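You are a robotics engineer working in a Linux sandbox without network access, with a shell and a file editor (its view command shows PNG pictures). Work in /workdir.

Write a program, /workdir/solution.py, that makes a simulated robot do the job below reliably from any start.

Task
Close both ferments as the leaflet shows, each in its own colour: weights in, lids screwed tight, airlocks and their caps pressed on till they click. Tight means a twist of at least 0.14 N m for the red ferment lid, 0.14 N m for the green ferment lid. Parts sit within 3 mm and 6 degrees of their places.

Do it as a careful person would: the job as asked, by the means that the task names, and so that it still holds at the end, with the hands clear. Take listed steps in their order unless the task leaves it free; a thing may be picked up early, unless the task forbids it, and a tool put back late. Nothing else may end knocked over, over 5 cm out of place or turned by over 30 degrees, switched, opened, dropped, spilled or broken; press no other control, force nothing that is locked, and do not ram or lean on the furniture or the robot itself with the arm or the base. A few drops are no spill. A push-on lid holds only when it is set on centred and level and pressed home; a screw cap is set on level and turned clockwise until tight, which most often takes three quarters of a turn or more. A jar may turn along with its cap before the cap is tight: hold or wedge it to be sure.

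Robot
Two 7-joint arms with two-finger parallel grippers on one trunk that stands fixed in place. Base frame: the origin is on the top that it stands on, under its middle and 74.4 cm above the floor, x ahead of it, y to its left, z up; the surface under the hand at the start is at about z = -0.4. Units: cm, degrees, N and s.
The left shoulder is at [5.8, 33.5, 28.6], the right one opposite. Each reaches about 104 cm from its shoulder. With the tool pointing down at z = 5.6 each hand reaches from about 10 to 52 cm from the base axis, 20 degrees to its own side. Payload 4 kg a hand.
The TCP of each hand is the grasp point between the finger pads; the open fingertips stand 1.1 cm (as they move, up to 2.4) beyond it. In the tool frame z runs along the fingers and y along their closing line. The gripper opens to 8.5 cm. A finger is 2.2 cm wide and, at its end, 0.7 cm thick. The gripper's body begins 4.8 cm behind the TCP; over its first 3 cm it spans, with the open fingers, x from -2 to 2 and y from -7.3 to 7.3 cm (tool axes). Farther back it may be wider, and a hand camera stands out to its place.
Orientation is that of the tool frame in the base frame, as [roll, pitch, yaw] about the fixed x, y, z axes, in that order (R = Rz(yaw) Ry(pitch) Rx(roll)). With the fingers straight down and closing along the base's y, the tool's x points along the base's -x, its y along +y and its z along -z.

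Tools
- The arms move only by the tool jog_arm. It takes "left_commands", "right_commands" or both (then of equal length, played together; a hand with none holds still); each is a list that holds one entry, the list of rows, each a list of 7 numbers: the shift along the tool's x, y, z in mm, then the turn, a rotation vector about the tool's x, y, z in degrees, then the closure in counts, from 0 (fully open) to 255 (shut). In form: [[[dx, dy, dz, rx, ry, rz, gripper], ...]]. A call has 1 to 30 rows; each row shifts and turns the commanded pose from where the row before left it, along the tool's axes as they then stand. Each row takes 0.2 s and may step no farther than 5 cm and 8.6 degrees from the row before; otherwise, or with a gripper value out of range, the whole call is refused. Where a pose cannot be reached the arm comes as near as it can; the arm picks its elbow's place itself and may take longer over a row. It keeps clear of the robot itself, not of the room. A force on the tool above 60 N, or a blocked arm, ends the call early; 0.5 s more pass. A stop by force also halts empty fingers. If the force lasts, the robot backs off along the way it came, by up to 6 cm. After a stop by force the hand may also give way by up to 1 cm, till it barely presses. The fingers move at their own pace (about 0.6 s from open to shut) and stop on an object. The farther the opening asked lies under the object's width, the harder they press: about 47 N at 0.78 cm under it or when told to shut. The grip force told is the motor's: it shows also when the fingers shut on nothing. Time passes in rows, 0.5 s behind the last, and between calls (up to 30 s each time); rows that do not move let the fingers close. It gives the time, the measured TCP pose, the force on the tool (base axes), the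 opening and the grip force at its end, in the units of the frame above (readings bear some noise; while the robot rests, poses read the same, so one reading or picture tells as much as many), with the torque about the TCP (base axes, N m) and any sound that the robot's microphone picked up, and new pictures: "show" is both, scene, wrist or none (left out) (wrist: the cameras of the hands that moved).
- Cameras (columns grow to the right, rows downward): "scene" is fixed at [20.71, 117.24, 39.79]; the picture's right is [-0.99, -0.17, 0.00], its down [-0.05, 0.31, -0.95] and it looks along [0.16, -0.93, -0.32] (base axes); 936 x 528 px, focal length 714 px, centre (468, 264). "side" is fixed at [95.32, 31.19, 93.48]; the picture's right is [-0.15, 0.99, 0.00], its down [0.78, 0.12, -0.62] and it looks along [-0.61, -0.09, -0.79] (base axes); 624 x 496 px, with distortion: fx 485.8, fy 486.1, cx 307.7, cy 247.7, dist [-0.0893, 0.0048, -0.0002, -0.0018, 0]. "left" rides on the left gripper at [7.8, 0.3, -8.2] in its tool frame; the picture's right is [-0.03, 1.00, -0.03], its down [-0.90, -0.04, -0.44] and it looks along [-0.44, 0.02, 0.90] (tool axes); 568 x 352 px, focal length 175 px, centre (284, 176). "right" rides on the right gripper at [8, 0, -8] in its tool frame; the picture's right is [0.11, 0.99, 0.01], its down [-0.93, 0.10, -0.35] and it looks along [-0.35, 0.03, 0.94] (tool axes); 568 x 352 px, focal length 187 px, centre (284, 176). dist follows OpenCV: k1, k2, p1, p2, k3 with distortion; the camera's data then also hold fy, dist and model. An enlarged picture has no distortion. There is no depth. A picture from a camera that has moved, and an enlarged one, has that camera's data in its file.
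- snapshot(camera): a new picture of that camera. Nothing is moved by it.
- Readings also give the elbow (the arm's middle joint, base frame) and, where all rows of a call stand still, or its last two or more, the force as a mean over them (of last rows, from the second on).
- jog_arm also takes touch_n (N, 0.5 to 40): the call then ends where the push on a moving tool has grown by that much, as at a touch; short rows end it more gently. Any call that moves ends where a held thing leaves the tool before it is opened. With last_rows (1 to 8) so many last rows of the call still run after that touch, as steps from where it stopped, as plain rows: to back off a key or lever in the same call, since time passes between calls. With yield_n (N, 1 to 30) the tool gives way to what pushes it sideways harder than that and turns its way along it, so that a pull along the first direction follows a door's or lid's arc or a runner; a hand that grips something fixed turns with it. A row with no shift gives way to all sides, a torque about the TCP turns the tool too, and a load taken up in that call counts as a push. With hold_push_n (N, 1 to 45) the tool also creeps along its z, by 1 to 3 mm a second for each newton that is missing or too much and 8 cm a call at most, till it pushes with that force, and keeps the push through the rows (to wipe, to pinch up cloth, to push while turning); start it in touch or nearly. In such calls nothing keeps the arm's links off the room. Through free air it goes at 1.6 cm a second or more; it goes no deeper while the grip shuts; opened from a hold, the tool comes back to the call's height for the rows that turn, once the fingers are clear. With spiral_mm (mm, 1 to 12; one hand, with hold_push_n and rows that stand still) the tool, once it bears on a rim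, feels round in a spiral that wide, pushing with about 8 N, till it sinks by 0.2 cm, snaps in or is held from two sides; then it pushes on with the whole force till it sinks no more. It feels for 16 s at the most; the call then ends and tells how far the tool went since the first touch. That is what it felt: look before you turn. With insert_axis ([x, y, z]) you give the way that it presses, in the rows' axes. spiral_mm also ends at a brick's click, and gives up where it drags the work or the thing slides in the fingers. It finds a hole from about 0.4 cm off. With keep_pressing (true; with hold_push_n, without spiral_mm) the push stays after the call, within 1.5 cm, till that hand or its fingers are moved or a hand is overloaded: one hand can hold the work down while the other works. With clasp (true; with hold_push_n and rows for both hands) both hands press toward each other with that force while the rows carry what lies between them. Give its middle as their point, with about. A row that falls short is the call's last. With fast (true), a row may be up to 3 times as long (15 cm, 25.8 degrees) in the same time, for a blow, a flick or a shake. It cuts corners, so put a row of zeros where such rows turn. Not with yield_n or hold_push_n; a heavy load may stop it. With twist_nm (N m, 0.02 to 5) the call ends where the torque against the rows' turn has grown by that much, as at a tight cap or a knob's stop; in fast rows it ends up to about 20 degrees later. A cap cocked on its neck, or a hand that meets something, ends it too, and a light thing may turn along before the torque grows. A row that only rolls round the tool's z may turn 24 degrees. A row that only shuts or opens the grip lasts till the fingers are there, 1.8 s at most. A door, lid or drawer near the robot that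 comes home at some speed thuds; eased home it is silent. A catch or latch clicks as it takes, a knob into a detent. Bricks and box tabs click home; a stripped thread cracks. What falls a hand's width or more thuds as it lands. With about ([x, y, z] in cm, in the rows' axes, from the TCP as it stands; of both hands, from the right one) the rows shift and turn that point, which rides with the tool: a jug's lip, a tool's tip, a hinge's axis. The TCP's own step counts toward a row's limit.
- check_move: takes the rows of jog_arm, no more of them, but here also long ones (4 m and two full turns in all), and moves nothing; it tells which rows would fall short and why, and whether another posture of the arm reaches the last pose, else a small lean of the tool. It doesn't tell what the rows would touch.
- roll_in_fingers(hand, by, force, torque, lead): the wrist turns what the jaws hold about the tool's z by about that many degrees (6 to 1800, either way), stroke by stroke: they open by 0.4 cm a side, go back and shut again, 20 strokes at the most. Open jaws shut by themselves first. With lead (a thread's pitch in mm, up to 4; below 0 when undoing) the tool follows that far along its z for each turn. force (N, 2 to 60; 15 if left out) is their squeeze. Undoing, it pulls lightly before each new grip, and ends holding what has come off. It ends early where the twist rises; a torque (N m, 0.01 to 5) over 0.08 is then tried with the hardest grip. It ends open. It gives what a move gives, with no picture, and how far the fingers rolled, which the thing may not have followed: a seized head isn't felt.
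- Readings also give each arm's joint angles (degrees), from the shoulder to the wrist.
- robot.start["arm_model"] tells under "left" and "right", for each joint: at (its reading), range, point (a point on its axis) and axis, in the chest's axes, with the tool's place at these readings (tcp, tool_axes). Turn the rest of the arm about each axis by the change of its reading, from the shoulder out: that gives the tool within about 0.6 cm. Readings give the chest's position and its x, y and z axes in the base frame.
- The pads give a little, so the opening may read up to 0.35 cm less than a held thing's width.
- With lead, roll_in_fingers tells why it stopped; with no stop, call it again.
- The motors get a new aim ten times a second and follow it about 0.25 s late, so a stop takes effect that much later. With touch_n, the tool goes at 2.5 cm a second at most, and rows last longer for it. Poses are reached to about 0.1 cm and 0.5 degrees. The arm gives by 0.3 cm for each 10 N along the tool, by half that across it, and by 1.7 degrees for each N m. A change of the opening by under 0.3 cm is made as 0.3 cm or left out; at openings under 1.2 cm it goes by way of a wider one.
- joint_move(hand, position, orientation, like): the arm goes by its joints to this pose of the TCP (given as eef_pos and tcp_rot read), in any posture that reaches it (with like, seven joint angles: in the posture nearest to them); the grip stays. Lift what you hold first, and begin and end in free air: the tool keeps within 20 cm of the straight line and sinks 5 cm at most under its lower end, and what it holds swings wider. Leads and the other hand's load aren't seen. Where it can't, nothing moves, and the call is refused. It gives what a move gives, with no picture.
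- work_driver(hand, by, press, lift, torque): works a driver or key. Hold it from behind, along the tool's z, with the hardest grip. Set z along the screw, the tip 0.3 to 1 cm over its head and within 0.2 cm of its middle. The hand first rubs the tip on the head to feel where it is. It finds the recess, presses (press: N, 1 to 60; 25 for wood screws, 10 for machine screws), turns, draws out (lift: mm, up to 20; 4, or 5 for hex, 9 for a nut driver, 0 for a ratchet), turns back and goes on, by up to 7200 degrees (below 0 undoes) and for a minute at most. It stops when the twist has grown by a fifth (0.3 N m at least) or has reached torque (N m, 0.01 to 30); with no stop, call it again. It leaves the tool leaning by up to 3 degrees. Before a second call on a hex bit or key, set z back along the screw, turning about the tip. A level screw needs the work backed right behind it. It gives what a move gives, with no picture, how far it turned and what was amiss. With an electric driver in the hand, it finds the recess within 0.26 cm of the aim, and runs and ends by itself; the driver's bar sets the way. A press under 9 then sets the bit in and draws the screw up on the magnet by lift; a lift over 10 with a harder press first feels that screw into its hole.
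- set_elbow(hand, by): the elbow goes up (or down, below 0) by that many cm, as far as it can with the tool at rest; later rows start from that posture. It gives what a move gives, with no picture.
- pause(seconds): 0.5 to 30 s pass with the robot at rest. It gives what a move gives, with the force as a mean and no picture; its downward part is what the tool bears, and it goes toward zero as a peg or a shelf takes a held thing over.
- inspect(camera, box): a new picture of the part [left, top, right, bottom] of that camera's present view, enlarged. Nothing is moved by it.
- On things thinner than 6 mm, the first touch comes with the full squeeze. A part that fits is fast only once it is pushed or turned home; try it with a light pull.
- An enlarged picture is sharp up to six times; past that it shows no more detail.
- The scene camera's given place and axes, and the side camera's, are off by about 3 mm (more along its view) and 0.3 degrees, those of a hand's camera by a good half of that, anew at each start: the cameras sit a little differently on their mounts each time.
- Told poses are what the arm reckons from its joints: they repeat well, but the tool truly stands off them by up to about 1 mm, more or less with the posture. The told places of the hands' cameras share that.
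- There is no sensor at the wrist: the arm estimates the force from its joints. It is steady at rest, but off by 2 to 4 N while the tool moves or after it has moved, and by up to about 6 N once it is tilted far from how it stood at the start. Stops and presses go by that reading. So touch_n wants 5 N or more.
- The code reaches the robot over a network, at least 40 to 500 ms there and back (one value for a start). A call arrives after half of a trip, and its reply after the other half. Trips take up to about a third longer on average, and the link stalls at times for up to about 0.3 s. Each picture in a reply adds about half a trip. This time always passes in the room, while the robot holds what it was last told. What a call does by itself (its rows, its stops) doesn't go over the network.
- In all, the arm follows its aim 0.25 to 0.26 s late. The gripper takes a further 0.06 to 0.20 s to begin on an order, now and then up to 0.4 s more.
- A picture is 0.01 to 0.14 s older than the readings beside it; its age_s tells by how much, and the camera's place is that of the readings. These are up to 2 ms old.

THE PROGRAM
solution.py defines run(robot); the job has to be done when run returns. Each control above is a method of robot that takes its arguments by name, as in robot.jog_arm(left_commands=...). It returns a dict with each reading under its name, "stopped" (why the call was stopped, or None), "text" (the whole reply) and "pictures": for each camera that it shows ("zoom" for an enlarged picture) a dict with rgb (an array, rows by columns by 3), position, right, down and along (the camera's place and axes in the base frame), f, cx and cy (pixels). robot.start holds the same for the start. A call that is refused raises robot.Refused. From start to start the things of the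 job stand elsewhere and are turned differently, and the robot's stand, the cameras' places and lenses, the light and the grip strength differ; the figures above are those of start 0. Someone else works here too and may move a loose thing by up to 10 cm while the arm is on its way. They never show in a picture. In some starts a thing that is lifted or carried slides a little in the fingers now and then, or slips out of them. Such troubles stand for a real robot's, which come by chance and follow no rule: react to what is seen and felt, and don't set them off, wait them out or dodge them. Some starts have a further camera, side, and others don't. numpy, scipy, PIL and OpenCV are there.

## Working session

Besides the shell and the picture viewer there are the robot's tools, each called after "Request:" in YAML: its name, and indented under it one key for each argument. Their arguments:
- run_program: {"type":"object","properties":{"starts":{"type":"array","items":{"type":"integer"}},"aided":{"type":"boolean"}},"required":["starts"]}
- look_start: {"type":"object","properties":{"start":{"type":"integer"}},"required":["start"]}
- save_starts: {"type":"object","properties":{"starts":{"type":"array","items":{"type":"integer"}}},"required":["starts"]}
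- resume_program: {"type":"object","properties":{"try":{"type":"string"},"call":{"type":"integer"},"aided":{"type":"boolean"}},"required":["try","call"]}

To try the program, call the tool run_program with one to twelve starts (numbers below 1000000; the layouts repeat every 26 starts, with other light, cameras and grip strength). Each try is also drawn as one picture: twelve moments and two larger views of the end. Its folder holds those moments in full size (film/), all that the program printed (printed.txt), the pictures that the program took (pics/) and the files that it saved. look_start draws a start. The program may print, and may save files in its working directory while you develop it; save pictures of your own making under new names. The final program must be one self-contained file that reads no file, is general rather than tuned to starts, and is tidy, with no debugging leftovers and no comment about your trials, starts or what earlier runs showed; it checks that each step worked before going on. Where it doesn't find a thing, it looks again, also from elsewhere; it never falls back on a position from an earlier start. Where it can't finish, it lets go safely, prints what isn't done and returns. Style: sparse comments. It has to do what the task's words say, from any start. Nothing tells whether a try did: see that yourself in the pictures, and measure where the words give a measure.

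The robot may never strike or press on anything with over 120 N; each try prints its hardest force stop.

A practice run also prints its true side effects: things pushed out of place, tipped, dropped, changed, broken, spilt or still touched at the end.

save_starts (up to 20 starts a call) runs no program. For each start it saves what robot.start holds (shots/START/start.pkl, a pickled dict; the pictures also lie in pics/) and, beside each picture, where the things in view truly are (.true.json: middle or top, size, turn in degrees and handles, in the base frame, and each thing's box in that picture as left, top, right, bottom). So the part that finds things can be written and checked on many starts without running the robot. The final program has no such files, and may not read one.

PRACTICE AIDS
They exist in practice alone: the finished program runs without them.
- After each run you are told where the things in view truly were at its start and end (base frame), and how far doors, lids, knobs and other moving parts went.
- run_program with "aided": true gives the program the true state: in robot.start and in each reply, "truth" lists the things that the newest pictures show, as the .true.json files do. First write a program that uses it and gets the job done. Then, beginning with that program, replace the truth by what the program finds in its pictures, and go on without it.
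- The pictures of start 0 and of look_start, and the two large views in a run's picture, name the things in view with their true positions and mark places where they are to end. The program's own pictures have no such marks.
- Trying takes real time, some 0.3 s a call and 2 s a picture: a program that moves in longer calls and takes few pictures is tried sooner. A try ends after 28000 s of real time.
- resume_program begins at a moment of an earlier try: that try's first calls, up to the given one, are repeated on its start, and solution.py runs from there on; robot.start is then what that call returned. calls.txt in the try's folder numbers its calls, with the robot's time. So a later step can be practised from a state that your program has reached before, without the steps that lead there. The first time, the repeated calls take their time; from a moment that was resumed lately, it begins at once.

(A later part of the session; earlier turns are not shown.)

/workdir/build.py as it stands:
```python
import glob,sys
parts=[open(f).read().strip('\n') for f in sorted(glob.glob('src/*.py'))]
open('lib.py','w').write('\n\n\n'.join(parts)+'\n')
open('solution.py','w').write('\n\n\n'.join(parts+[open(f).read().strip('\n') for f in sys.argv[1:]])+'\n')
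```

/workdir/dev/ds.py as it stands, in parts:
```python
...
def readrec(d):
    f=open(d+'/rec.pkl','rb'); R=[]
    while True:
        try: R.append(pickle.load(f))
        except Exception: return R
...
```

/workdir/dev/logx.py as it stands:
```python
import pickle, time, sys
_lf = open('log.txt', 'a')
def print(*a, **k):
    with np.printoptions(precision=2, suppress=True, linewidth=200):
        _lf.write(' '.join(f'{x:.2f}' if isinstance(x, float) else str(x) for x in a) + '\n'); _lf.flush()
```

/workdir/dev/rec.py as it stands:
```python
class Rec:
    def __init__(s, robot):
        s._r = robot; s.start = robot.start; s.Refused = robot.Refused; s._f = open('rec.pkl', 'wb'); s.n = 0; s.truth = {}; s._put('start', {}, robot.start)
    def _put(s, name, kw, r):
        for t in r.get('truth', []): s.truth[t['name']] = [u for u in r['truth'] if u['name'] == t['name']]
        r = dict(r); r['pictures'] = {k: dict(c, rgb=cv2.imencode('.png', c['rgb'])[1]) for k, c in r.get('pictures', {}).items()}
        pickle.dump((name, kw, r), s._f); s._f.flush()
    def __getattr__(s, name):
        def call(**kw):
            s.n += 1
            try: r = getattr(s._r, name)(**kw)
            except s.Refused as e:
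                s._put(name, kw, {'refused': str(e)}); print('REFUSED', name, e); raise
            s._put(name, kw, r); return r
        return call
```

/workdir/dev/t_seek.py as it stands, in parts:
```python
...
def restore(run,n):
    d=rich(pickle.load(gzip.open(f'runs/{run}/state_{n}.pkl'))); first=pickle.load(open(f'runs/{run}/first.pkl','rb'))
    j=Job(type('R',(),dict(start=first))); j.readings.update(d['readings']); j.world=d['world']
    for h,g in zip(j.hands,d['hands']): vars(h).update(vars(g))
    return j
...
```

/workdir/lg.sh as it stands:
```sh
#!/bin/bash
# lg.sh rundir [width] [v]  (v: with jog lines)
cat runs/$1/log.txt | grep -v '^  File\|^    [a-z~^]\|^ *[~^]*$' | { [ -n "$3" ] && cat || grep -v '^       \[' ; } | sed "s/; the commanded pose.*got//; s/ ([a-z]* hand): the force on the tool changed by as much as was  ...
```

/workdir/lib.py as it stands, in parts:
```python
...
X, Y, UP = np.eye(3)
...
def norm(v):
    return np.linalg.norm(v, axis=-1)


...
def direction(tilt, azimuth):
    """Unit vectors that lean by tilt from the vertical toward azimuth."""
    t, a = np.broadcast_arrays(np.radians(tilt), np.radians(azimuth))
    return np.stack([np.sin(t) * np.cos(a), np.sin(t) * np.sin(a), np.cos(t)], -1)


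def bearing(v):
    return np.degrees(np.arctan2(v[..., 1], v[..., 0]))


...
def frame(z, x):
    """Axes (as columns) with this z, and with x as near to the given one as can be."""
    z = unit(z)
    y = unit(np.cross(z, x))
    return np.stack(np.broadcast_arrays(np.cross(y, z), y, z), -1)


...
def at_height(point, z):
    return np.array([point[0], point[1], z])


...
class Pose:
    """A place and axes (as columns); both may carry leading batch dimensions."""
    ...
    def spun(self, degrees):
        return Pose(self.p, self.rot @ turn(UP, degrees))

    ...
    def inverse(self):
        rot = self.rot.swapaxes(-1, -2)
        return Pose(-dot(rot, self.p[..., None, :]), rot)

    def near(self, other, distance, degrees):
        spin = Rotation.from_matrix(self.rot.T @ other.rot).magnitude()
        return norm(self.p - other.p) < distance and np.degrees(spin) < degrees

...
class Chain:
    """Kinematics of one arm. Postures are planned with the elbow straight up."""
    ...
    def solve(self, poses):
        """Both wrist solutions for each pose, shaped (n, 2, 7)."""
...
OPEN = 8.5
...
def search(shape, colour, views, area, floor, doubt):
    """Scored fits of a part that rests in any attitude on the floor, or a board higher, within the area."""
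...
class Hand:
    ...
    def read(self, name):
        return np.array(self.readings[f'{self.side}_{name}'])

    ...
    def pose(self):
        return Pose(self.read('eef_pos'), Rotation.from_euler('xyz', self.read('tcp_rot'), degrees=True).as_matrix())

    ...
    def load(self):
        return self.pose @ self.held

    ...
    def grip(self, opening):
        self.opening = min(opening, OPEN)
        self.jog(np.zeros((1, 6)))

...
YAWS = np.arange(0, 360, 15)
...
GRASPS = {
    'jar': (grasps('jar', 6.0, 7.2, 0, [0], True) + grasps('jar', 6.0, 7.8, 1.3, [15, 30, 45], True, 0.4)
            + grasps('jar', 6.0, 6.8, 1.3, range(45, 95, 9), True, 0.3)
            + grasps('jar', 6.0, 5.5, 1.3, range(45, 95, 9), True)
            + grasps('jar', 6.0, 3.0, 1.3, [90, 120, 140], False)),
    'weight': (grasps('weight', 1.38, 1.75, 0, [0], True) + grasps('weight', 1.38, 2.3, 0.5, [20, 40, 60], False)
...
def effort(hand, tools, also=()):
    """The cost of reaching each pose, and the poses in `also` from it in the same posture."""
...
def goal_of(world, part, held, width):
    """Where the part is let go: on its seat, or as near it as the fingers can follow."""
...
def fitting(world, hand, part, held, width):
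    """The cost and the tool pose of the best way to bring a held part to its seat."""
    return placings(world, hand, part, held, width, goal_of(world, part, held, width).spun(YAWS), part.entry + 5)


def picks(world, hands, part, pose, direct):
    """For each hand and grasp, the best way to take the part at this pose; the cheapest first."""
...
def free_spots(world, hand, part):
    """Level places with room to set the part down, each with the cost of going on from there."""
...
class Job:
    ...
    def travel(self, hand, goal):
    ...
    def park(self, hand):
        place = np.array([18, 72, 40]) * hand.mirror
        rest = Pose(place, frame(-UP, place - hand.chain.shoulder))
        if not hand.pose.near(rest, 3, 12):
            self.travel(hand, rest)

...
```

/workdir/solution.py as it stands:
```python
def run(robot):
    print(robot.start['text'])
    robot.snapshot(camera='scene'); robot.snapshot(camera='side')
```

View /workdir/tmp/a.png

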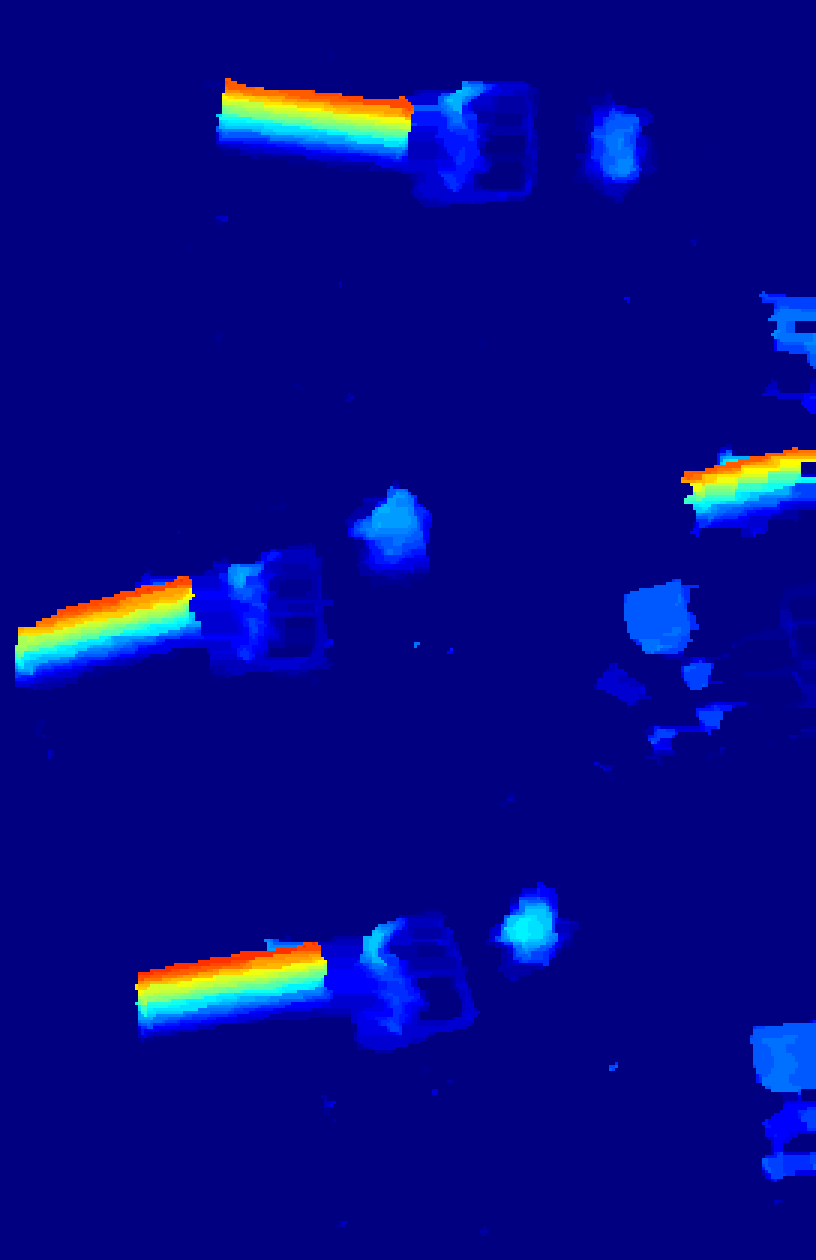

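```bash
cd /workdir; grep -l "rows" tmp/*.py dev/*.py; wc -l dev/*.py tmp/*.py | tail -50; cat dev/sm.py; ls data | tr '\n' ' '; sed -n 1,28p dev/ds.py
```

```text
tmp/t1.py
tmp/t1r.py
tmp/t1v.py
tmp/t4.py
dev/base0.py
dev/base1.py
dev/drop.py
dev/survey0.py
dev/tq.py
   76 dev/base0.py
   74 dev/base1.py
    1 dev/cfg.py
  123 dev/debug.py
   11 dev/drop.py
   55 dev/ds.py
   27 dev/e1.py
   20 dev/e2.py
   23 dev/e3.py
   32 dev/e4.py
   26 dev/e5.py
   49 dev/e6.py
   21 dev/e7.py
    1 dev/e8.py
   27 dev/flip.py
   26 dev/lint.py
    5 dev/logx.py
   65 dev/meas.py
    8 dev/probe.py
   15 dev/rec.py
   12 dev/rect.py
   20 dev/rect2.py
   21 dev/replay.py
   11 dev/sm.py
   38 dev/survey0.py
   27 dev/survey1.py
   25 dev/sv.py
   15 dev/t_conf.py
   15 dev/t_held.py
   29 dev/t_seek.py
   13 dev/tq.py
   38 dev/vis0.py
   16 dev/wt.py
   20 tmp/c.py
   24 tmp/cal.py
   44 tmp/e.py
    9 tmp/j.py
   23 tmp/t.py
   10 tmp/t1.py
   11 tmp/t1r.py
   12 tmp/t1v.py
   34 tmp/t2.py
   11 tmp/t3.py
   29 tmp/t4.py
   12 tmp/t5.py
    6 tmp/t6.py
   14 tmp/t7.py
   12 tmp/t8.py
   17 tmp/t9.py
 1253 total
import pickle,numpy as np,cv2,sys
def stitch(v):
    T=[cv2.imdecode(t['rgb'],1) for t in v['tiles']]
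    return np.vstack([np.hstack([T[0],T[2]]),np.hstack([T[1],T[3]])])[...,::-1]
if __name__=='__main__':
    ims=[]
    for a in sys.argv[1:]:
        s,i=a.split(':'); d=pickle.load(open(f'data/survey{s}.pkl','rb')); ims.append(stitch(d['views'][int(i)]))
    if len(ims)==4: im=np.vstack([np.hstack(ims[:2]),np.hstack(ims[2:])]); im=cv2.resize(im,None,fx=.85,fy=.85,interpolation=cv2.INTER_AREA)
    else: im=np.vstack(ims)
    cv2.imwrite('tmp/a.png',im)
corr0.pkl corr1.pkl corr11.pkl corr12.pkl corr13.pkl corr17.pkl corr19.pkl corr2.pkl corr3.pkl corr4.pkl corr5.pkl corr6.pkl corr7.pkl corr8.pkl corr9.pkl pts10.pkl pts14.pkl pts15.pkl pts18.pkl pts33.pkl pts37.pkl survey0.pkl survey1.pkl survey11.pkl survey12.pkl survey13.pkl survey17.pkl survey19.pkl survey2.pkl survey3.pkl survey4.pkl survey5.pkl survey6.pkl survey7.pkl survey8.pkl survey9.pkl sv_018_start16_0.pkl sv_018_start17_0.pkl sv_018_start1_0.pkl sv_019_start3_0.pkl sv_019_start3_1.pkl sv_019_start3_2.pkl sv_019_start3_3.pkl sv_019_start8_0.pkl sv_019_start8_1.pkl sv_019_start8_2.pkl sv_019_start8_3.pkl sv_019_start8_4.pkl sv_019_start8_5.pkl sv_020_start2_0.pkl sv_020_start4_0.pkl sv_020_start5_0.pkl sv_020_start7_0.pkl sv_020_start8_0.pkl sv_022_start11_0.pkl sv_022_start11_1.pkl sv_022_start11_2.pkl sv_022_start11_3.pkl sv_022_start11_4.pkl sv_022_start11_5.pkl sv_022_start11_6.pkl sv_022_start12_0.pkl sv_022_start13_0.pkl sv_022_start14_0.pkl sv_022_start15_0.pkl sv_022_start6_0.pkl sv_022_start9_0.pkl world0.pkl world1.pkl world10.pkl world11.pkl world12.pkl world13.pkl world14.pkl world15.pkl world17.pkl world18.pkl world19.pkl world2.pkl world3.pkl world33.pkl world37.pkl world4.pkl world5.pkl world6.pkl world7.pkl world8.pkl world9.pkl import os,sys,pickle,time; sys.path.insert(0,'/workdir')
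from lib import *
np.set_printoptions(precision=2,suppress=True,linewidth=200)
ALL=[0,1,2,3,4,5,6,7,8,9,11,12,13,17,19]
def dec(t): return dict(t,rgb=cv2.imdecode(t['rgb'],1))
def load(s):
    d=pickle.load(open(f'/workdir/data/survey{s}.pkl','rb')); vs=[]
    fn=f'/workdir/data/corr{s}.pkl'
    if not os.path.exists(fn): pickle.dump({p['side']:camera_correction(Pose(*p['pose']),[View(dec(t)) for t in p['tiles']]) for p in d['pads']},open(fn,'wb'))
    C=d['C']=pickle.load(open(fn,'rb'))
    for v in d['views']:
        w=View(stitch([dec(t) for t in v['tiles']]),C[v['side']][0]); p,R=v['pose']
        for b in tool_blocks(OPEN)[:9]: w.hide(p+b@R.T)
        w.side=v['side']; vs.append(w)
    return vs,list(d['truth'].values()),d
KN={'chilli jar':('jar','red'),'gherkin jar':('jar','green'),'pickle weight':('weight','pale'),'airlock bell':('bell','pale')}
for c in('red','green'): KN.update({f'{c} ferment lid':('lid',c),f'{c} airlock':('airlock',c),f'{c} airlock cap':('cap',c)})
def crop(v,shape,pose,size=200,span=None,draw=True):
    P,px,n,l=v.trace(shape,pose); lo,hi=px.min(0),px.max(0); c=(lo+hi)/2; h=span or (hi-lo).max()*.65; k=size/2/h
    im=cv2.warpAffine(np.clip(v.rgb,0,255).astype(np.uint8)[...,::-1].copy(),np.c_[np.eye(2)*k,size/2-k*c],(size,size),flags=cv2.INTER_CUBIC)
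    if draw:
        for q in px[(l>0)&v.shows(P)]: cv2.circle(im,tuple(int(round(x*16)) for x in (q-c)*k+size/2),14,(255,0,0),-1,cv2.LINE_AA,4)
    return im
def sheet(ims,cols,f='tmp/a.png'):
    ims=list(ims)
    while len(ims)%cols: ims.append(ims[0]*0)
    cv2.imwrite(f,np.vstack([np.hstack(ims[i:i+cols]) for i in range(0,len(ims),cols)]))
def label(im,t): cv2.putText(im,t,(2,12),0,.42,(0,0,0),3); cv2.putText(im,t,(2,12),0,.42,(255,255,255),1); return im
```

```bash
cd /workdir && cat > tmp/t.py <<'E'
import sys; sys.path.insert(0,'dev')
from t_seek import *
import lib
best={}
for d in sorted(glob.glob('runs/0[12]*')):
    st=sorted(glob.glob(d+'/state_*.pkl'),key=lambda f:int(f.split('_')[-1][:-4]))
    if st and int(st[0].split('_')[-1][:-4])<100 and os.path.exists(d+'/first.pkl'): best[int(d.split('start')[1])]=(d[5:],int(st[0].split('_')[-1][:-4]))
for s in sorted(best):
    j=restore(*best[s]); w=j.world
    d=min((min(norm((p.pose.p-h.chain.shoulder)[:2]) for h in j.hands),str(p)) for p in w.parts.values() if p.pose)
    print(s,best[s],'stand',w.stand.p[:2].round(),round(bearing(w.stand.rot[:,0])),'boards',[(b.p[:2].round(),round(bearing(b.rot[:,0]))) for b in sorted(w.boards,key=lambda b:-b.p[1])],round(d[0]),d[1], j.hands[0].chain.shoulder)
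print(j.hands[0].chain.limits.T, j.hands[0].chain.upper, j.hands[0].chain.fore, j.hands[0].chain.wrist)
E
./py tmp/t.py | sed 's/array//g; s/  */ /g'
```

```text
0 ('023_start0', 85) stand [24. 6.] -124 boards [(([35., 47.]), -99), (([ 24., -22.]), -99)] 13 green ferment's weight [ 6. 32.99 28.59]
1 ('018_start1', 85) stand [ 23. -13.] -52 boards [(([22., 29.]), -82), (([ 33., -44.]), -85)] 11 red ferment's lid [ 6.01 33. 28.58]
2 ('020_start2', 85) stand [ 26. -15.] -66 boards [(([31., 26.]), -94), (([ 27., -45.]), -93)] 19 green ferment's cap [ 6.01 32.99 28.58]
3 ('023_start3', 86) stand [ 21. -13.] -130 boards [(([32., 28.]), -98), (([ 23., -42.]), -98)] 12 green ferment's cap [ 6. 33. 28.59]
4 ('020_start4', 82) stand [ 23. -17.] -128 boards [(([35., 21.]), -102), (([ 19., -53.]), -106)] 12 green ferment's cap [ 5.99 33. 28.6 ]
5 ('020_start5', 84) stand [30. -7.] -98 boards [(([23., 33.]), -83), (([ 31., -37.]), -83)] 13 green ferment's airlock [ 5.99 33. 28.58]
6 ('022_start6', 85) stand [ 24. -11.] -124 boards [(([30., 24.]), -90), (([ 31., -45.]), -89)] 17 red ferment's cap [ 5.99 33.01 28.57]
7 ('020_start7', 88) stand [31. -8.] -107 boards [(([25., 33.]), -78), (([ 37., -38.]), -80)] 14 red ferment's lid [ 6.01 32.98 28.58]
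8 ('020_start8', 83) stand [23. 1.] -55 boards [(([23., 33.]), -86), (([ 30., -35.]), -84)] 12 red ferment's lid [ 6.01 33. 28.6 ]
9 ('022_start9', 85) stand [ 23. -10.] -65 boards [(([28., 27.]), -89), (([ 33., -46.]), -82)] 18 green ferment's cap [ 5.99 32.99 28.57]
10 ('023_start10', 87) stand [32. 20.] -107 boards [(([39., 51.]), -95), (([ 27., -19.]), -96)] 22 green ferment's lid [ 6.01 33.01 28.58]
11 ('023_start11', 85) stand [32. 21.] -69 boards [(([39., 52.]), -99), (([ 28., -17.]), -95)] 19 green ferment's weight [ 6. 32.99 28.56]
12 ('022_start12', 85) stand [ 24. -13.] -102 boards [(([33., 21.]), -95), (([ 25., -49.]), -96)] 13 green ferment's cap [ 6.01 33.01 28.59]
13 ('022_start13', 84) stand [ 31. -15.] -101 boards [(([24., 25.]), -84), (([ 32., -47.]), -87)] 14 red ferment's cap [ 6. 33.01 28.57]
14 ('022_start14', 86) stand [21. 9.] -51 boards [(([19., 51.]), -78), (([ 35., -18.]), -73)] 14 red ferment's weight [ 6.01 33. 28.58]
15 ('022_start15', 84) stand [ 19. -10.] -95 boards [(([24., 30.]), -90), (([ 25., -40.]), -79)] 15 red ferment's cap [ 5.98 33.01 28.58]
16 ('018_start16', 83) stand [ 26. -12.] -62 boards [(([27., 28.]), -84), (([ 36., -42.]), -88)] 14 red ferment's lid [ 5.99 32.98 28.58]
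17 ('018_start17', 85) stand [21. 2.] -63 boards [(([28., 33.]), -102), (([ 21., -37.]), -98)] 11 red ferment's airlock [ 6.01 33.01 28.59]
18 ('023_start18', 87) stand [21. -7.] -119 boards [(([32., 30.]), -98), (([ 21., -42.]), -99)] 10 green ferment's cap [ 5.99 33. 28.58]
19 ('023_start19', 86) stand [ 30. -11.] -85 boards [(([27., 27.]), -85), (([ 36., -43.]), -84)] 15 red ferment's bell [ 6. 33.01 28.57]
22 ('026_start22', 83) stand [ 18. -11.] -107 boards [(([32., 29.]), -104), (([ 22., -41.]), -105)] 14 green ferment's lid [ 5.98 33. 28.58]
23 ('026_start23', 85) stand [19. 18.] -71 boards [(([13., 62.]), -74), (([31., -8.]), -77)] 20 red ferment's weight [ 6.01 32.99 28.59]
24 ('026_start24', 83) stand [22. -7.] -88 boards [(([22., 33.]), -79), (([ 32., -36.]), -83)] 14 red ferment's airlock [ 6.01 33. 28.58]
53 ('023_start53', 85) stand [ 23. -12.] -52 boards [(([22., 29.]), -82), (([ 33., -44.]), -85)] 11 red ferment's lid [ 6. 32.99 28.58]
60 ('023_start60', 85) stand [23. 1.] -55 boards [(([23., 33.]), -86), (([ 30., -36.]), -84)] 12 red ferment's lid [ 6.01 32.97 28.57]
[[-175. -126. -175. 2. -175. -117. -175.]
 [ 175. 126. 175. 145. 175. 117. 175.]] 42.0723980166779 31.431051434843596 [ 0.01 -0.01 -30.95]
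```

```bash
cd /workdir && cat > tmp/t.py <<'E'
import sys; sys.path.insert(0,'dev')
from t_seek import *
import lib
out=[]
for d in sorted(glob.glob('runs/02[2-6]*')):
    if not os.path.exists(d+'/rec.pkl'): continue
    R=readrec(d); rd=dict(R[0][2]); 
    if 'arm_model' not in rd: continue
    L=[]
    for n,(name,kw,r) in enumerate(R[1:],1):
        b={k:v for k,v in rd.items() if k not in('pictures','truth','arm_model')}; rd.update(r)
        if name in('jog_arm','joint_move'):
            L.append((n,name,kw,b,{k:v for k,v in r.items() if k not in('pictures','truth')}))
    out.append((d,{k:v for k,v in R[0][2].items() if k not in('pictures','truth')},L))
pickle.dump(out,open('data/moves.pkl','wb'))
for d,s,L in out:
    for n,name,kw,b,r in L:
        t=r.get('text','')+r.get('refused','')
        for x in t.split('\n'):
            if 'reach' in x or 'no way' in x or 'itself' in x or 'passed' in x or 'blocked' in x: print(d[5:],n,name,x[:210])
E
./py tmp/t.py | sed 's/out of reach, approached as far as the arm can//; s/(1 is at the shoulder)//'
```

```text
022_start6 86 jog_arm right hand : row 11 (row 11: joint 6 at its end ; short by 3.0 cm and 5.0 degrees)
023_start18 88 jog_arm right hand : row 12 (row 12: joint 6 at its end ; short by 2.0 cm and 3.0 degrees)
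026_start24 84 jog_arm right hand : row 13 (row 13: joint 6 at its end ; short by 1.3 cm and 4.0 degrees)
026_start24 110 jog_arm right hand : row 3 (row 3: joint 6, 7 at its end ; short by 2.1 cm and 0.0 degrees)
026_start24 111 joint_move it found no way there; nothing moved
026_start24 112 jog_arm right hand : row 1 (row 1: joint 6, 7 at its end ; short by 3.4 cm and 0.0 degrees)
026_start24 113 joint_move it found no way there; nothing moved
026_start24 114 jog_arm right hand : row 1 (row 1: joint 6, 7 at its end ; short by 3.0 cm and 1.0 degrees)
026_start24 115 joint_move it found no way there; nothing moved
026_start24 117 jog_arm right hand : row 1 (row 1: joint 6, 7 at its end ; short by 2.7 cm and 1.0 degrees)
026_start24 118 joint_move it found no way there; nothing moved
026_start24 119 jog_arm right hand : row 1 (row 1: joint 6, 7 at its end ; short by 2.3 cm and 1.0 degrees)
026_start24 120 joint_move it found no way there; nothing moved
026_start24 121 jog_arm right hand : row 1 (row 1: joint 6, 7 at its end ; short by 1.8 cm and 2.0 degrees)
026_start24 122 joint_move it found no way there; nothing moved
```

```bash
cd /workdir && cat > dev/ik.py <<'E'
import numpy as np
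from scipy.spatial.transform import Rotation
def _rod(a, t):
    K = np.array([[0, -a[2], a[1]], [a[2], 0, -a[0]], [-a[1], a[0], 0]]); return K, K @ K
class IK:
    def __init__(s, chain, w=None, lam=0.02, pull=0.0):
        s.c = chain; s.K = [_rod(a, 0) for a in chain.axes]; s.w = np.ones(7) if w is None else np.array(w, float); s.lam = lam; s.pull = pull
    def fk(s, q):
        R = np.eye(3); sh = np.zeros(3); P = []; A = []; c = s.c
        for p, a, (K, K2), t in zip(c.points, c.axes, s.K, np.radians(q)):
            P.append(R @ p + sh); A.append(R @ a); R = R + R @ (np.sin(t) * K + (1 - np.cos(t)) * K2); sh = P[-1] - R @ p
        return np.array(P), np.array(A), R @ c.tcp + sh, R @ c.rot
    def err(s, q, p, rot):
        P, A, t, R = s.fk(q); E = rot @ R.T; v = np.array([E[2, 1] - E[1, 2], E[0, 2] - E[2, 0], E[1, 0] - E[0, 1]]) / 2
        return np.r_[(p - t) / 100, v], np.vstack([np.cross(A, t - P).T / 100, A.T])
    def step(s, q, p, rot, n=12):
        lo, hi = s.c.limits.T; lo = lo - .6; hi = hi + .6
        for _ in range(n):
            e, J = s.err(q, p, rot)
            if np.abs(e).max() < 2e-4: break
            w = s.w.copy()
            for _ in range(3):
                d = np.degrees(w * (J.T @ np.linalg.solve((J * w) @ J.T + s.lam ** 2 * np.eye(6), e)))
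                bad = ((q >= hi - 1e-6) & (d > 0)) | ((q <= lo + 1e-6) & (d < 0))
                if not bad.any(): break
                w[bad] = 0
            q = np.clip(q + d * min(1, 6 / max(np.abs(d).max(), 1e-9)), lo, hi)
        else: e, J = s.err(q, p, rot)
        return q, np.linalg.norm(e[:3]) * 100, np.degrees(np.linalg.norm(e[3:]))
E
cat > tmp/t.py <<'E'
import sys; sys.path.insert(0,'dev')
from t_seek import *
from ik import IK
D=pickle.load(open('data/moves.pkl','rb'))
for lam in (0.02,):
  E=[]
  for d,s,L in D[-5:]:
    C={h:IK(Chain(s['arm_model'][h],s['chest position'],s['chest axes']),lam=lam) for h in('left','right')}
    for n,name,kw,b,r in L:
        if name!='jog_arm' or len(kw)>1: continue
        h=list(kw)[0].split('_')[0]; rows=kw[h+'_commands'][0]
        if len(rows)<8: continue
        q=np.array(b[h+'_joint angles']); q0=q; ik=C[h]; _,_,p,R=ik.fk(q)
        for row in rows:
            p=p+R@np.array(row[:3])/10; R=R@Rotation.from_rotvec(row[3:6],degrees=True).as_matrix()
            q,ep,er=ik.step(q,p,R)
            if ep>1 or er>3: break
        t=np.array(r[h+'_joint angles']); E.append(np.r_[(q-t)[2],(t-q0)[2],q0[2],len(rows)])
        if np.abs(q-t).max()>12: print(d,n,q0.round(),t.round(),q.round())
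  E=np.array(E); print(lam,len(E),np.abs(E[:,0]).mean(),np.abs(E[:,1]).mean(),np.corrcoef(E.T)[0])
E
./py tmp/t.py | tail -30
```

```text
runs/023_start60 63 [-66.   1.  13. 106. -39.  81.  83.] [ -2.   4. -13.  84.   4.  96. -12.] [-15.   4. -28.  84.   5.  96. -13.]
runs/023_start60 335 [ 12.  24. -66. 121.  29.  52. 136.] [100.  13.  44. 124. -13.  48.  35.] [ 39.  13. -29. 122.   9.  46.  10.]
runs/023_start60 345 [ 77.  12.  17. 122.  -5.  47. 130.] [123.  32.  87. 124. -37.  60.  28.] [100.  14.  45. 123. -14.  48.  -2.]
runs/023_start60 423 [ 28.  32. -49. 102.  28.  58. 135.] [104.  37.  68. 105. -39.  65.  50.] [ 54.  24.  -9. 103.   5.  53.   6.]
runs/023_start60 461 [ 96.  28.  51. 103. -26.  60.  55.] [ 25.  28.  14. 118. -15.  57. 130.] [ 41.  31.  36. 118. -24.  61. 142.]
runs/026_start22 21 [-60.   1.  19. 106. -40.  81.  83.] [  3.   3.  -7.  85.   3.  95. -10.] [-10.   4. -21.  84.   4.  95. -12.]
runs/026_start22 61 [-60.   1.  20. 105. -40.  82.  84.] [  2.   4.  -9.  83.   3.  96. -10.] [ -9.   4. -21.  83.   4.  96. -12.]
runs/026_start22 299 [  92.   12.   34.  124.   -9.   47. -148.] [  8.  29. -75. 121.  35.  56. -34.] [ 69.  11.   7. 123.  -2.  46.   7.]
runs/026_start22 389 [ 46.  48. -61.  85.  43.  72. 124.] [111.  44.  60.  88. -40.  72.  -8.] [ 71.  34. -12.  86.   7.  60. -47.]
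runs/026_start23 23 [-73.   0.   5. 106. -40.  81.  82.] [ -9.   5. -23.  84.   5.  96. -14.] [-21.   6. -36.  83.   6.  96. -15.]
runs/026_start23 63 [-63.  -0.  16. 106. -40.  82.  82.] [  1.   4. -11.  83.   4.  96. -12.] [-12.   5. -26.  82.   5.  96. -14.]
runs/026_start23 299 [ -2.  12. -62. 129.  14.  47. 148.] [ 88.   5.  38. 131.  -4.  46.  18.] [ 22.   7. -34. 130.   5.  45.   7.]
runs/026_start23 320 [ 20.   7. -37. 131.   6.  44. 123.] [ 71.   4.  19. 132.  -2.  44. -20.] [ 35.   5. -20. 131.   2.  43. -26.]
runs/026_start24 21 [-54.  -0.  24. 106. -40.  81.  82.] [  9.   4.  -2.  84.   3.  95. -11.] [ -5.   4. -18.  84.   4.  95. -13.]
runs/026_start24 84 [ 81. -11.  -4. 118.  40.  84. -88.] [ 73.  38.   4.  25.   6. 118.   1.] [ 68.  49.   1.  14.  -1. 118.  22.]
runs/026_start24 121 [  51.   48.   35.   76.  155. -117. -175.] [  52.   47.   35.   77.  154. -117. -175.] [  39.   42.   27.   79.   88.  -57. -139.]
runs/026_start24 352 [ 31.  26. -45. 108.  22.  55. 137.] [112.  34.  72. 111. -36.  63.  44.] [ 58.  20.  -7. 109.   3.  52.   2.]
runs/026_start24 441 [  76.    6.   28.  129.   -4.   46. -154.] [-11.  23. -78. 127.  29.  52. -32.] [ 62.   6.  13. 129.  -2.  46.   4.]
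0.02 309 3.264468449872168 25.219093851132683 [ 1.   -0.5   0.3   0.14]
```

```bash
cd /workdir && cat > tmp/t.py <<'E'
import sys; sys.path.insert(0,'dev')
from t_seek import *
import lib
print(sorted(glob.glob('runs/026_start23/state*')))
n=sorted(int(f.split('_')[-1][:-4]) for f in glob.glob('runs/026_start23/state*'))[2]
j=restore('026_start23',n); w=j.world; part=w.parts['red','weight']
t0=time.time(); print(free_spots(w,j.hands[0],part), time.time()-t0)
for p in picks(w,j.hands,part,part.pose,False)[:6]: print(p.hand.side,p.cost,p.grasp.direct)
g=GRASPS['weight'][0]
for h in j.hands: print(h.side,fitting(w,h,part,g.held,g.width)[0], effort(h,goal_of(w,part,g.held,g.width).spun(YAWS)@g.held.inverse()))
E
./py tmp/t.py
```

```text
['runs/026_start23/state_120.pkl', 'runs/026_start23/state_156.pkl', 'runs/026_start23/state_172.pkl', 'runs/026_start23/state_183.pkl', 'runs/026_start23/state_194.pkl', 'runs/026_start23/state_205.pkl', 'runs/026_start23/state_216.pkl', 'runs/026_start23/state_227.pkl', 'runs/026_start23/state_238.pkl', 'runs/026_start23/state_273.pkl', 'runs/026_start23/state_336.pkl', 'runs/026_start23/state_370.pkl', 'runs/026_start23/state_399.pkl', 'runs/026_start23/state_85.pkl']
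[(array([20.14, 55.46,  0.34]), 28), (array([15.09, -8.85, -0.71]), 28)] 0.14783072471618652
left 0.39895371077993896 False
left 0.6053575143529966 False
left 1.214669444334887 False
left 1.8440659315944468 False
left 2.259169707196436 False
left 2.945171798614051 False
left inf [inf inf inf inf inf inf inf inf inf inf inf inf inf inf inf inf inf inf inf inf inf inf inf inf]
right 30.697042819562405 [ 31.9   31.48  31.15  30.9   30.75  30.7   30.73  30.87  32.26  43.39  64.12  83.96 101.02 113.19 118.56 116.18 106.5   91.19  72.36  52.01  36.89  33.07    inf  32.43]
```

```bash
cd /workdir && cat > dev/e9.py <<'E'
RESUME='/workdir/runs/026_start23/state_156.pkl'
def _run(self):
    L, R = self.hands
    self.park(L); R.grip(OPEN)
    for place in ([18, 72, 40], [-20, 70, 40]):
        place = np.array(place, float); self.travel(L, Pose(place, frame(-UP, place - L.chain.shoulder)))
        print('left', L.read('joint angles'))
        for z in (10, 20):
            for b in (-10, -40, -70):
                out = []
                for yaw in (-135, -90, -45, 0, 45, 90, 135):
                    rot = frame(-UP, direction(90, 75 + yaw)); a = Pose(at_height(L.chain.shoulder, z) + 25 * direction(90, b), rot)
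                    home = Pose(np.array([25., 5, 30]), frame(-UP, direction(90, 75)))
                    if not R.pose.near(home, 1, 2): self.travel(R, home)
                    s = R.pose.inverse() @ a
                    rows = [[*(10 * s.p), *Rotation.from_matrix(s.rot).as_rotvec(degrees=True), 0]] + [[*(-10 * direction(90, b) @ rot), 0, 0, 0, 0]] * 17
                    r = self.robot.check_move(right_commands=[[list(map(float, x)) for x in rows]])
                    m = re.search(r'rows? (\d+)', r['text'])
                    out.append(26 - int(m[1]) if m else None)
                    if yaw == 0 and b == -40: print(r['text'][:600])
                print('z', z, 'bearing', b, out)
Job.run = _run
E
python3 build.py dev/logx.py dev/rec.py dev/debug.py dev/e9.py
```

```text
(no output)
```

Request:
resume_program:
  try: "026_start23"
  call: 156

```text
start 23: the program ran to its end; ended at 256 s after 89 calls; force stops 0; side effects: none; picture: runs/029_start23/film.png
truly, at the start (base frame, cm): ferment stand middle [18.6, 17.7, 0.8], turned -71.0 degrees; chilli jar middle [19.8, 52.1, 6.1], turned 6.0 degrees; pickle weight middle [8.4, 52.6, 1.8], turned -167.0 degrees; airlock bell middle [12.5, 58.6, 2.3], turned 33.0 degrees; gherkin jar middle [37.4, -14.5, 6.1], turned -83.0 degrees; pickle weight middle [28.5, -16.9, 1.8], turned -77.0 degrees; airlock bell middle [40.8, -4.6, 1.1], turned 128.0 degrees; red ferment lid middle [10.4, 65.9, 1.4], turned 170.0 degrees; red airlock middle [20.1, 65.9, 2.0], turned -17.0 degrees; red airlock cap middle [15.9, 74.7, 1.0], turned -21.0 degrees; green ferment lid middle [26.4, -8.2, 1.4], turned -77.0 degrees; green airlock middle [35.4, -6.1, 4.6], turned -77.0 degrees; green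 airlock cap middle [23.3, 0.3, 1.0], turned 62.0 degrees; gherkin board middle [30.9, -7.6, 0.4], turned -77.0 degrees; chilli board middle [13.2, 62.0, 0.4], turned -74.0 degrees; blue t-shirt middle [60.2, 3.4, 2.5], its own corners (two of the hem, then the upper outer ends) [[54.9, -1.8, -0.7], [57.1, 5.6, 0.6], [67.8, 5.4, -0.7], [52.0, 4.5, -0.7]], the middle of its top edge [64.2, 12.4, -0.6], 20% lying open
truly, at the end (base frame, cm): ferment stand middle [18.6, 17.7, 0.8], turned -71.0 degrees; chilli jar middle [17.2, 23.1, 6.4], turned -80.0 degrees; pickle weight middle [8.4, 52.6, 1.8], turned -167.0 degrees; airlock bell middle [12.5, 58.6, 2.3], turned 33.0 degrees; gherkin jar middle [20.8, 12.6, 6.4], turned -64.0 degrees; pickle weight middle [28.5, -16.9, 1.8], turned -77.0 degrees; airlock bell middle [40.8, -4.6, 1.1], turned 128.0 degrees; red ferment lid middle [10.4, 65.9, 1.4], turned 170.0 degrees; red airlock middle [20.1, 65.5, 2.0], turned -94.0 degrees; red airlock cap middle [15.9, 74.7, 1.0], turned -21.0 degrees; green ferment lid middle [26.4, -8.2, 1.4], turned -77.0 degrees; green airlock middle [35.4, -6.1, 4.6], turned -77.0 degrees; green airlock cap middle [23.3, 0.3, 1.0], turned 62.0 degrees; gherkin board middle [30.9, -7.6, 0.4], turned -77.0 degrees; blue t-shirt middle [60.2, 3.4, 2.5], its own corners (two of the hem, then the upper outer ends) [[54.9, -1.8, -0.7], [57.1, 5.6, 0.6], [67.8, 5.4, -0.7], [52.0, 4.5, -0.7]], the middle of its top edge [64.2, 12.4, -0.6], 20% lying open
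```

```bash
cd /workdir && ./lg.sh 029_start23 600
```

```text
left [-66.1 12.7 9.3 74.9 -2. 92.4 2.1]
z 10 bearing -10 [10, 10, 10, 13, 13, 15, 14]
right hand would fall short: row 15, 16, 17, 18 (row 15: the arm would meet the other arm; short by 1.1 cm and 0.0 degrees; no clear posture reaches the last pose from here)
z 10 bearing -40 [11, 10, 12, 11, 14, 14, 12]
z 10 bearing -70 [10, 11, 12, 13, 14, 11, 12]
z 20 bearing -10 [11, 12, 11, 13, 11, 16, 12]
right hand would fall short: row 14, 15, 16, 17, 18 (row 14: the arm would meet the other arm; short by 0.8 cm and 0.0 degrees; no clear posture reaches the last pose from here)
z 20 bearing -40 [12, 11, 13, 12, 15, 14, 13]
z 20 bearing -70 [11, 11, 12, 13, 15, 11, 12]
left [-122.3 19.7 4.4 65.4 -1.5 95.4 1.9]
z 10 bearing -10 [10, 10, 10, 13, 13, 15, 13]
right hand would fall short: row 15, 16, 17, 18 (row 15: the arm would meet the other arm; short by 1.1 cm and 0.0 degrees; no clear posture reaches the last pose from here)
z 10 bearing -40 [10, 10, 12, 11, 14, 13, 12]
z 10 bearing -70 [10, 11, 12, 12, 14, 12, 12]
z 20 bearing -10 [10, 11, 10, 13, 11, 15, 10]
right hand would fall short: row 15, 16, 17, 18 (row 15: the arm would meet the other arm; short by 0.9 cm and 0.0 degrees; no clear posture reaches the last pose from here)
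z 20 bearing -40 [10, 10, 12, 11, 14, 12, 12]
z 20 bearing -70 [10, 10, 12, 12, 14, 11, 12]
[245 251s] END 43.41
```

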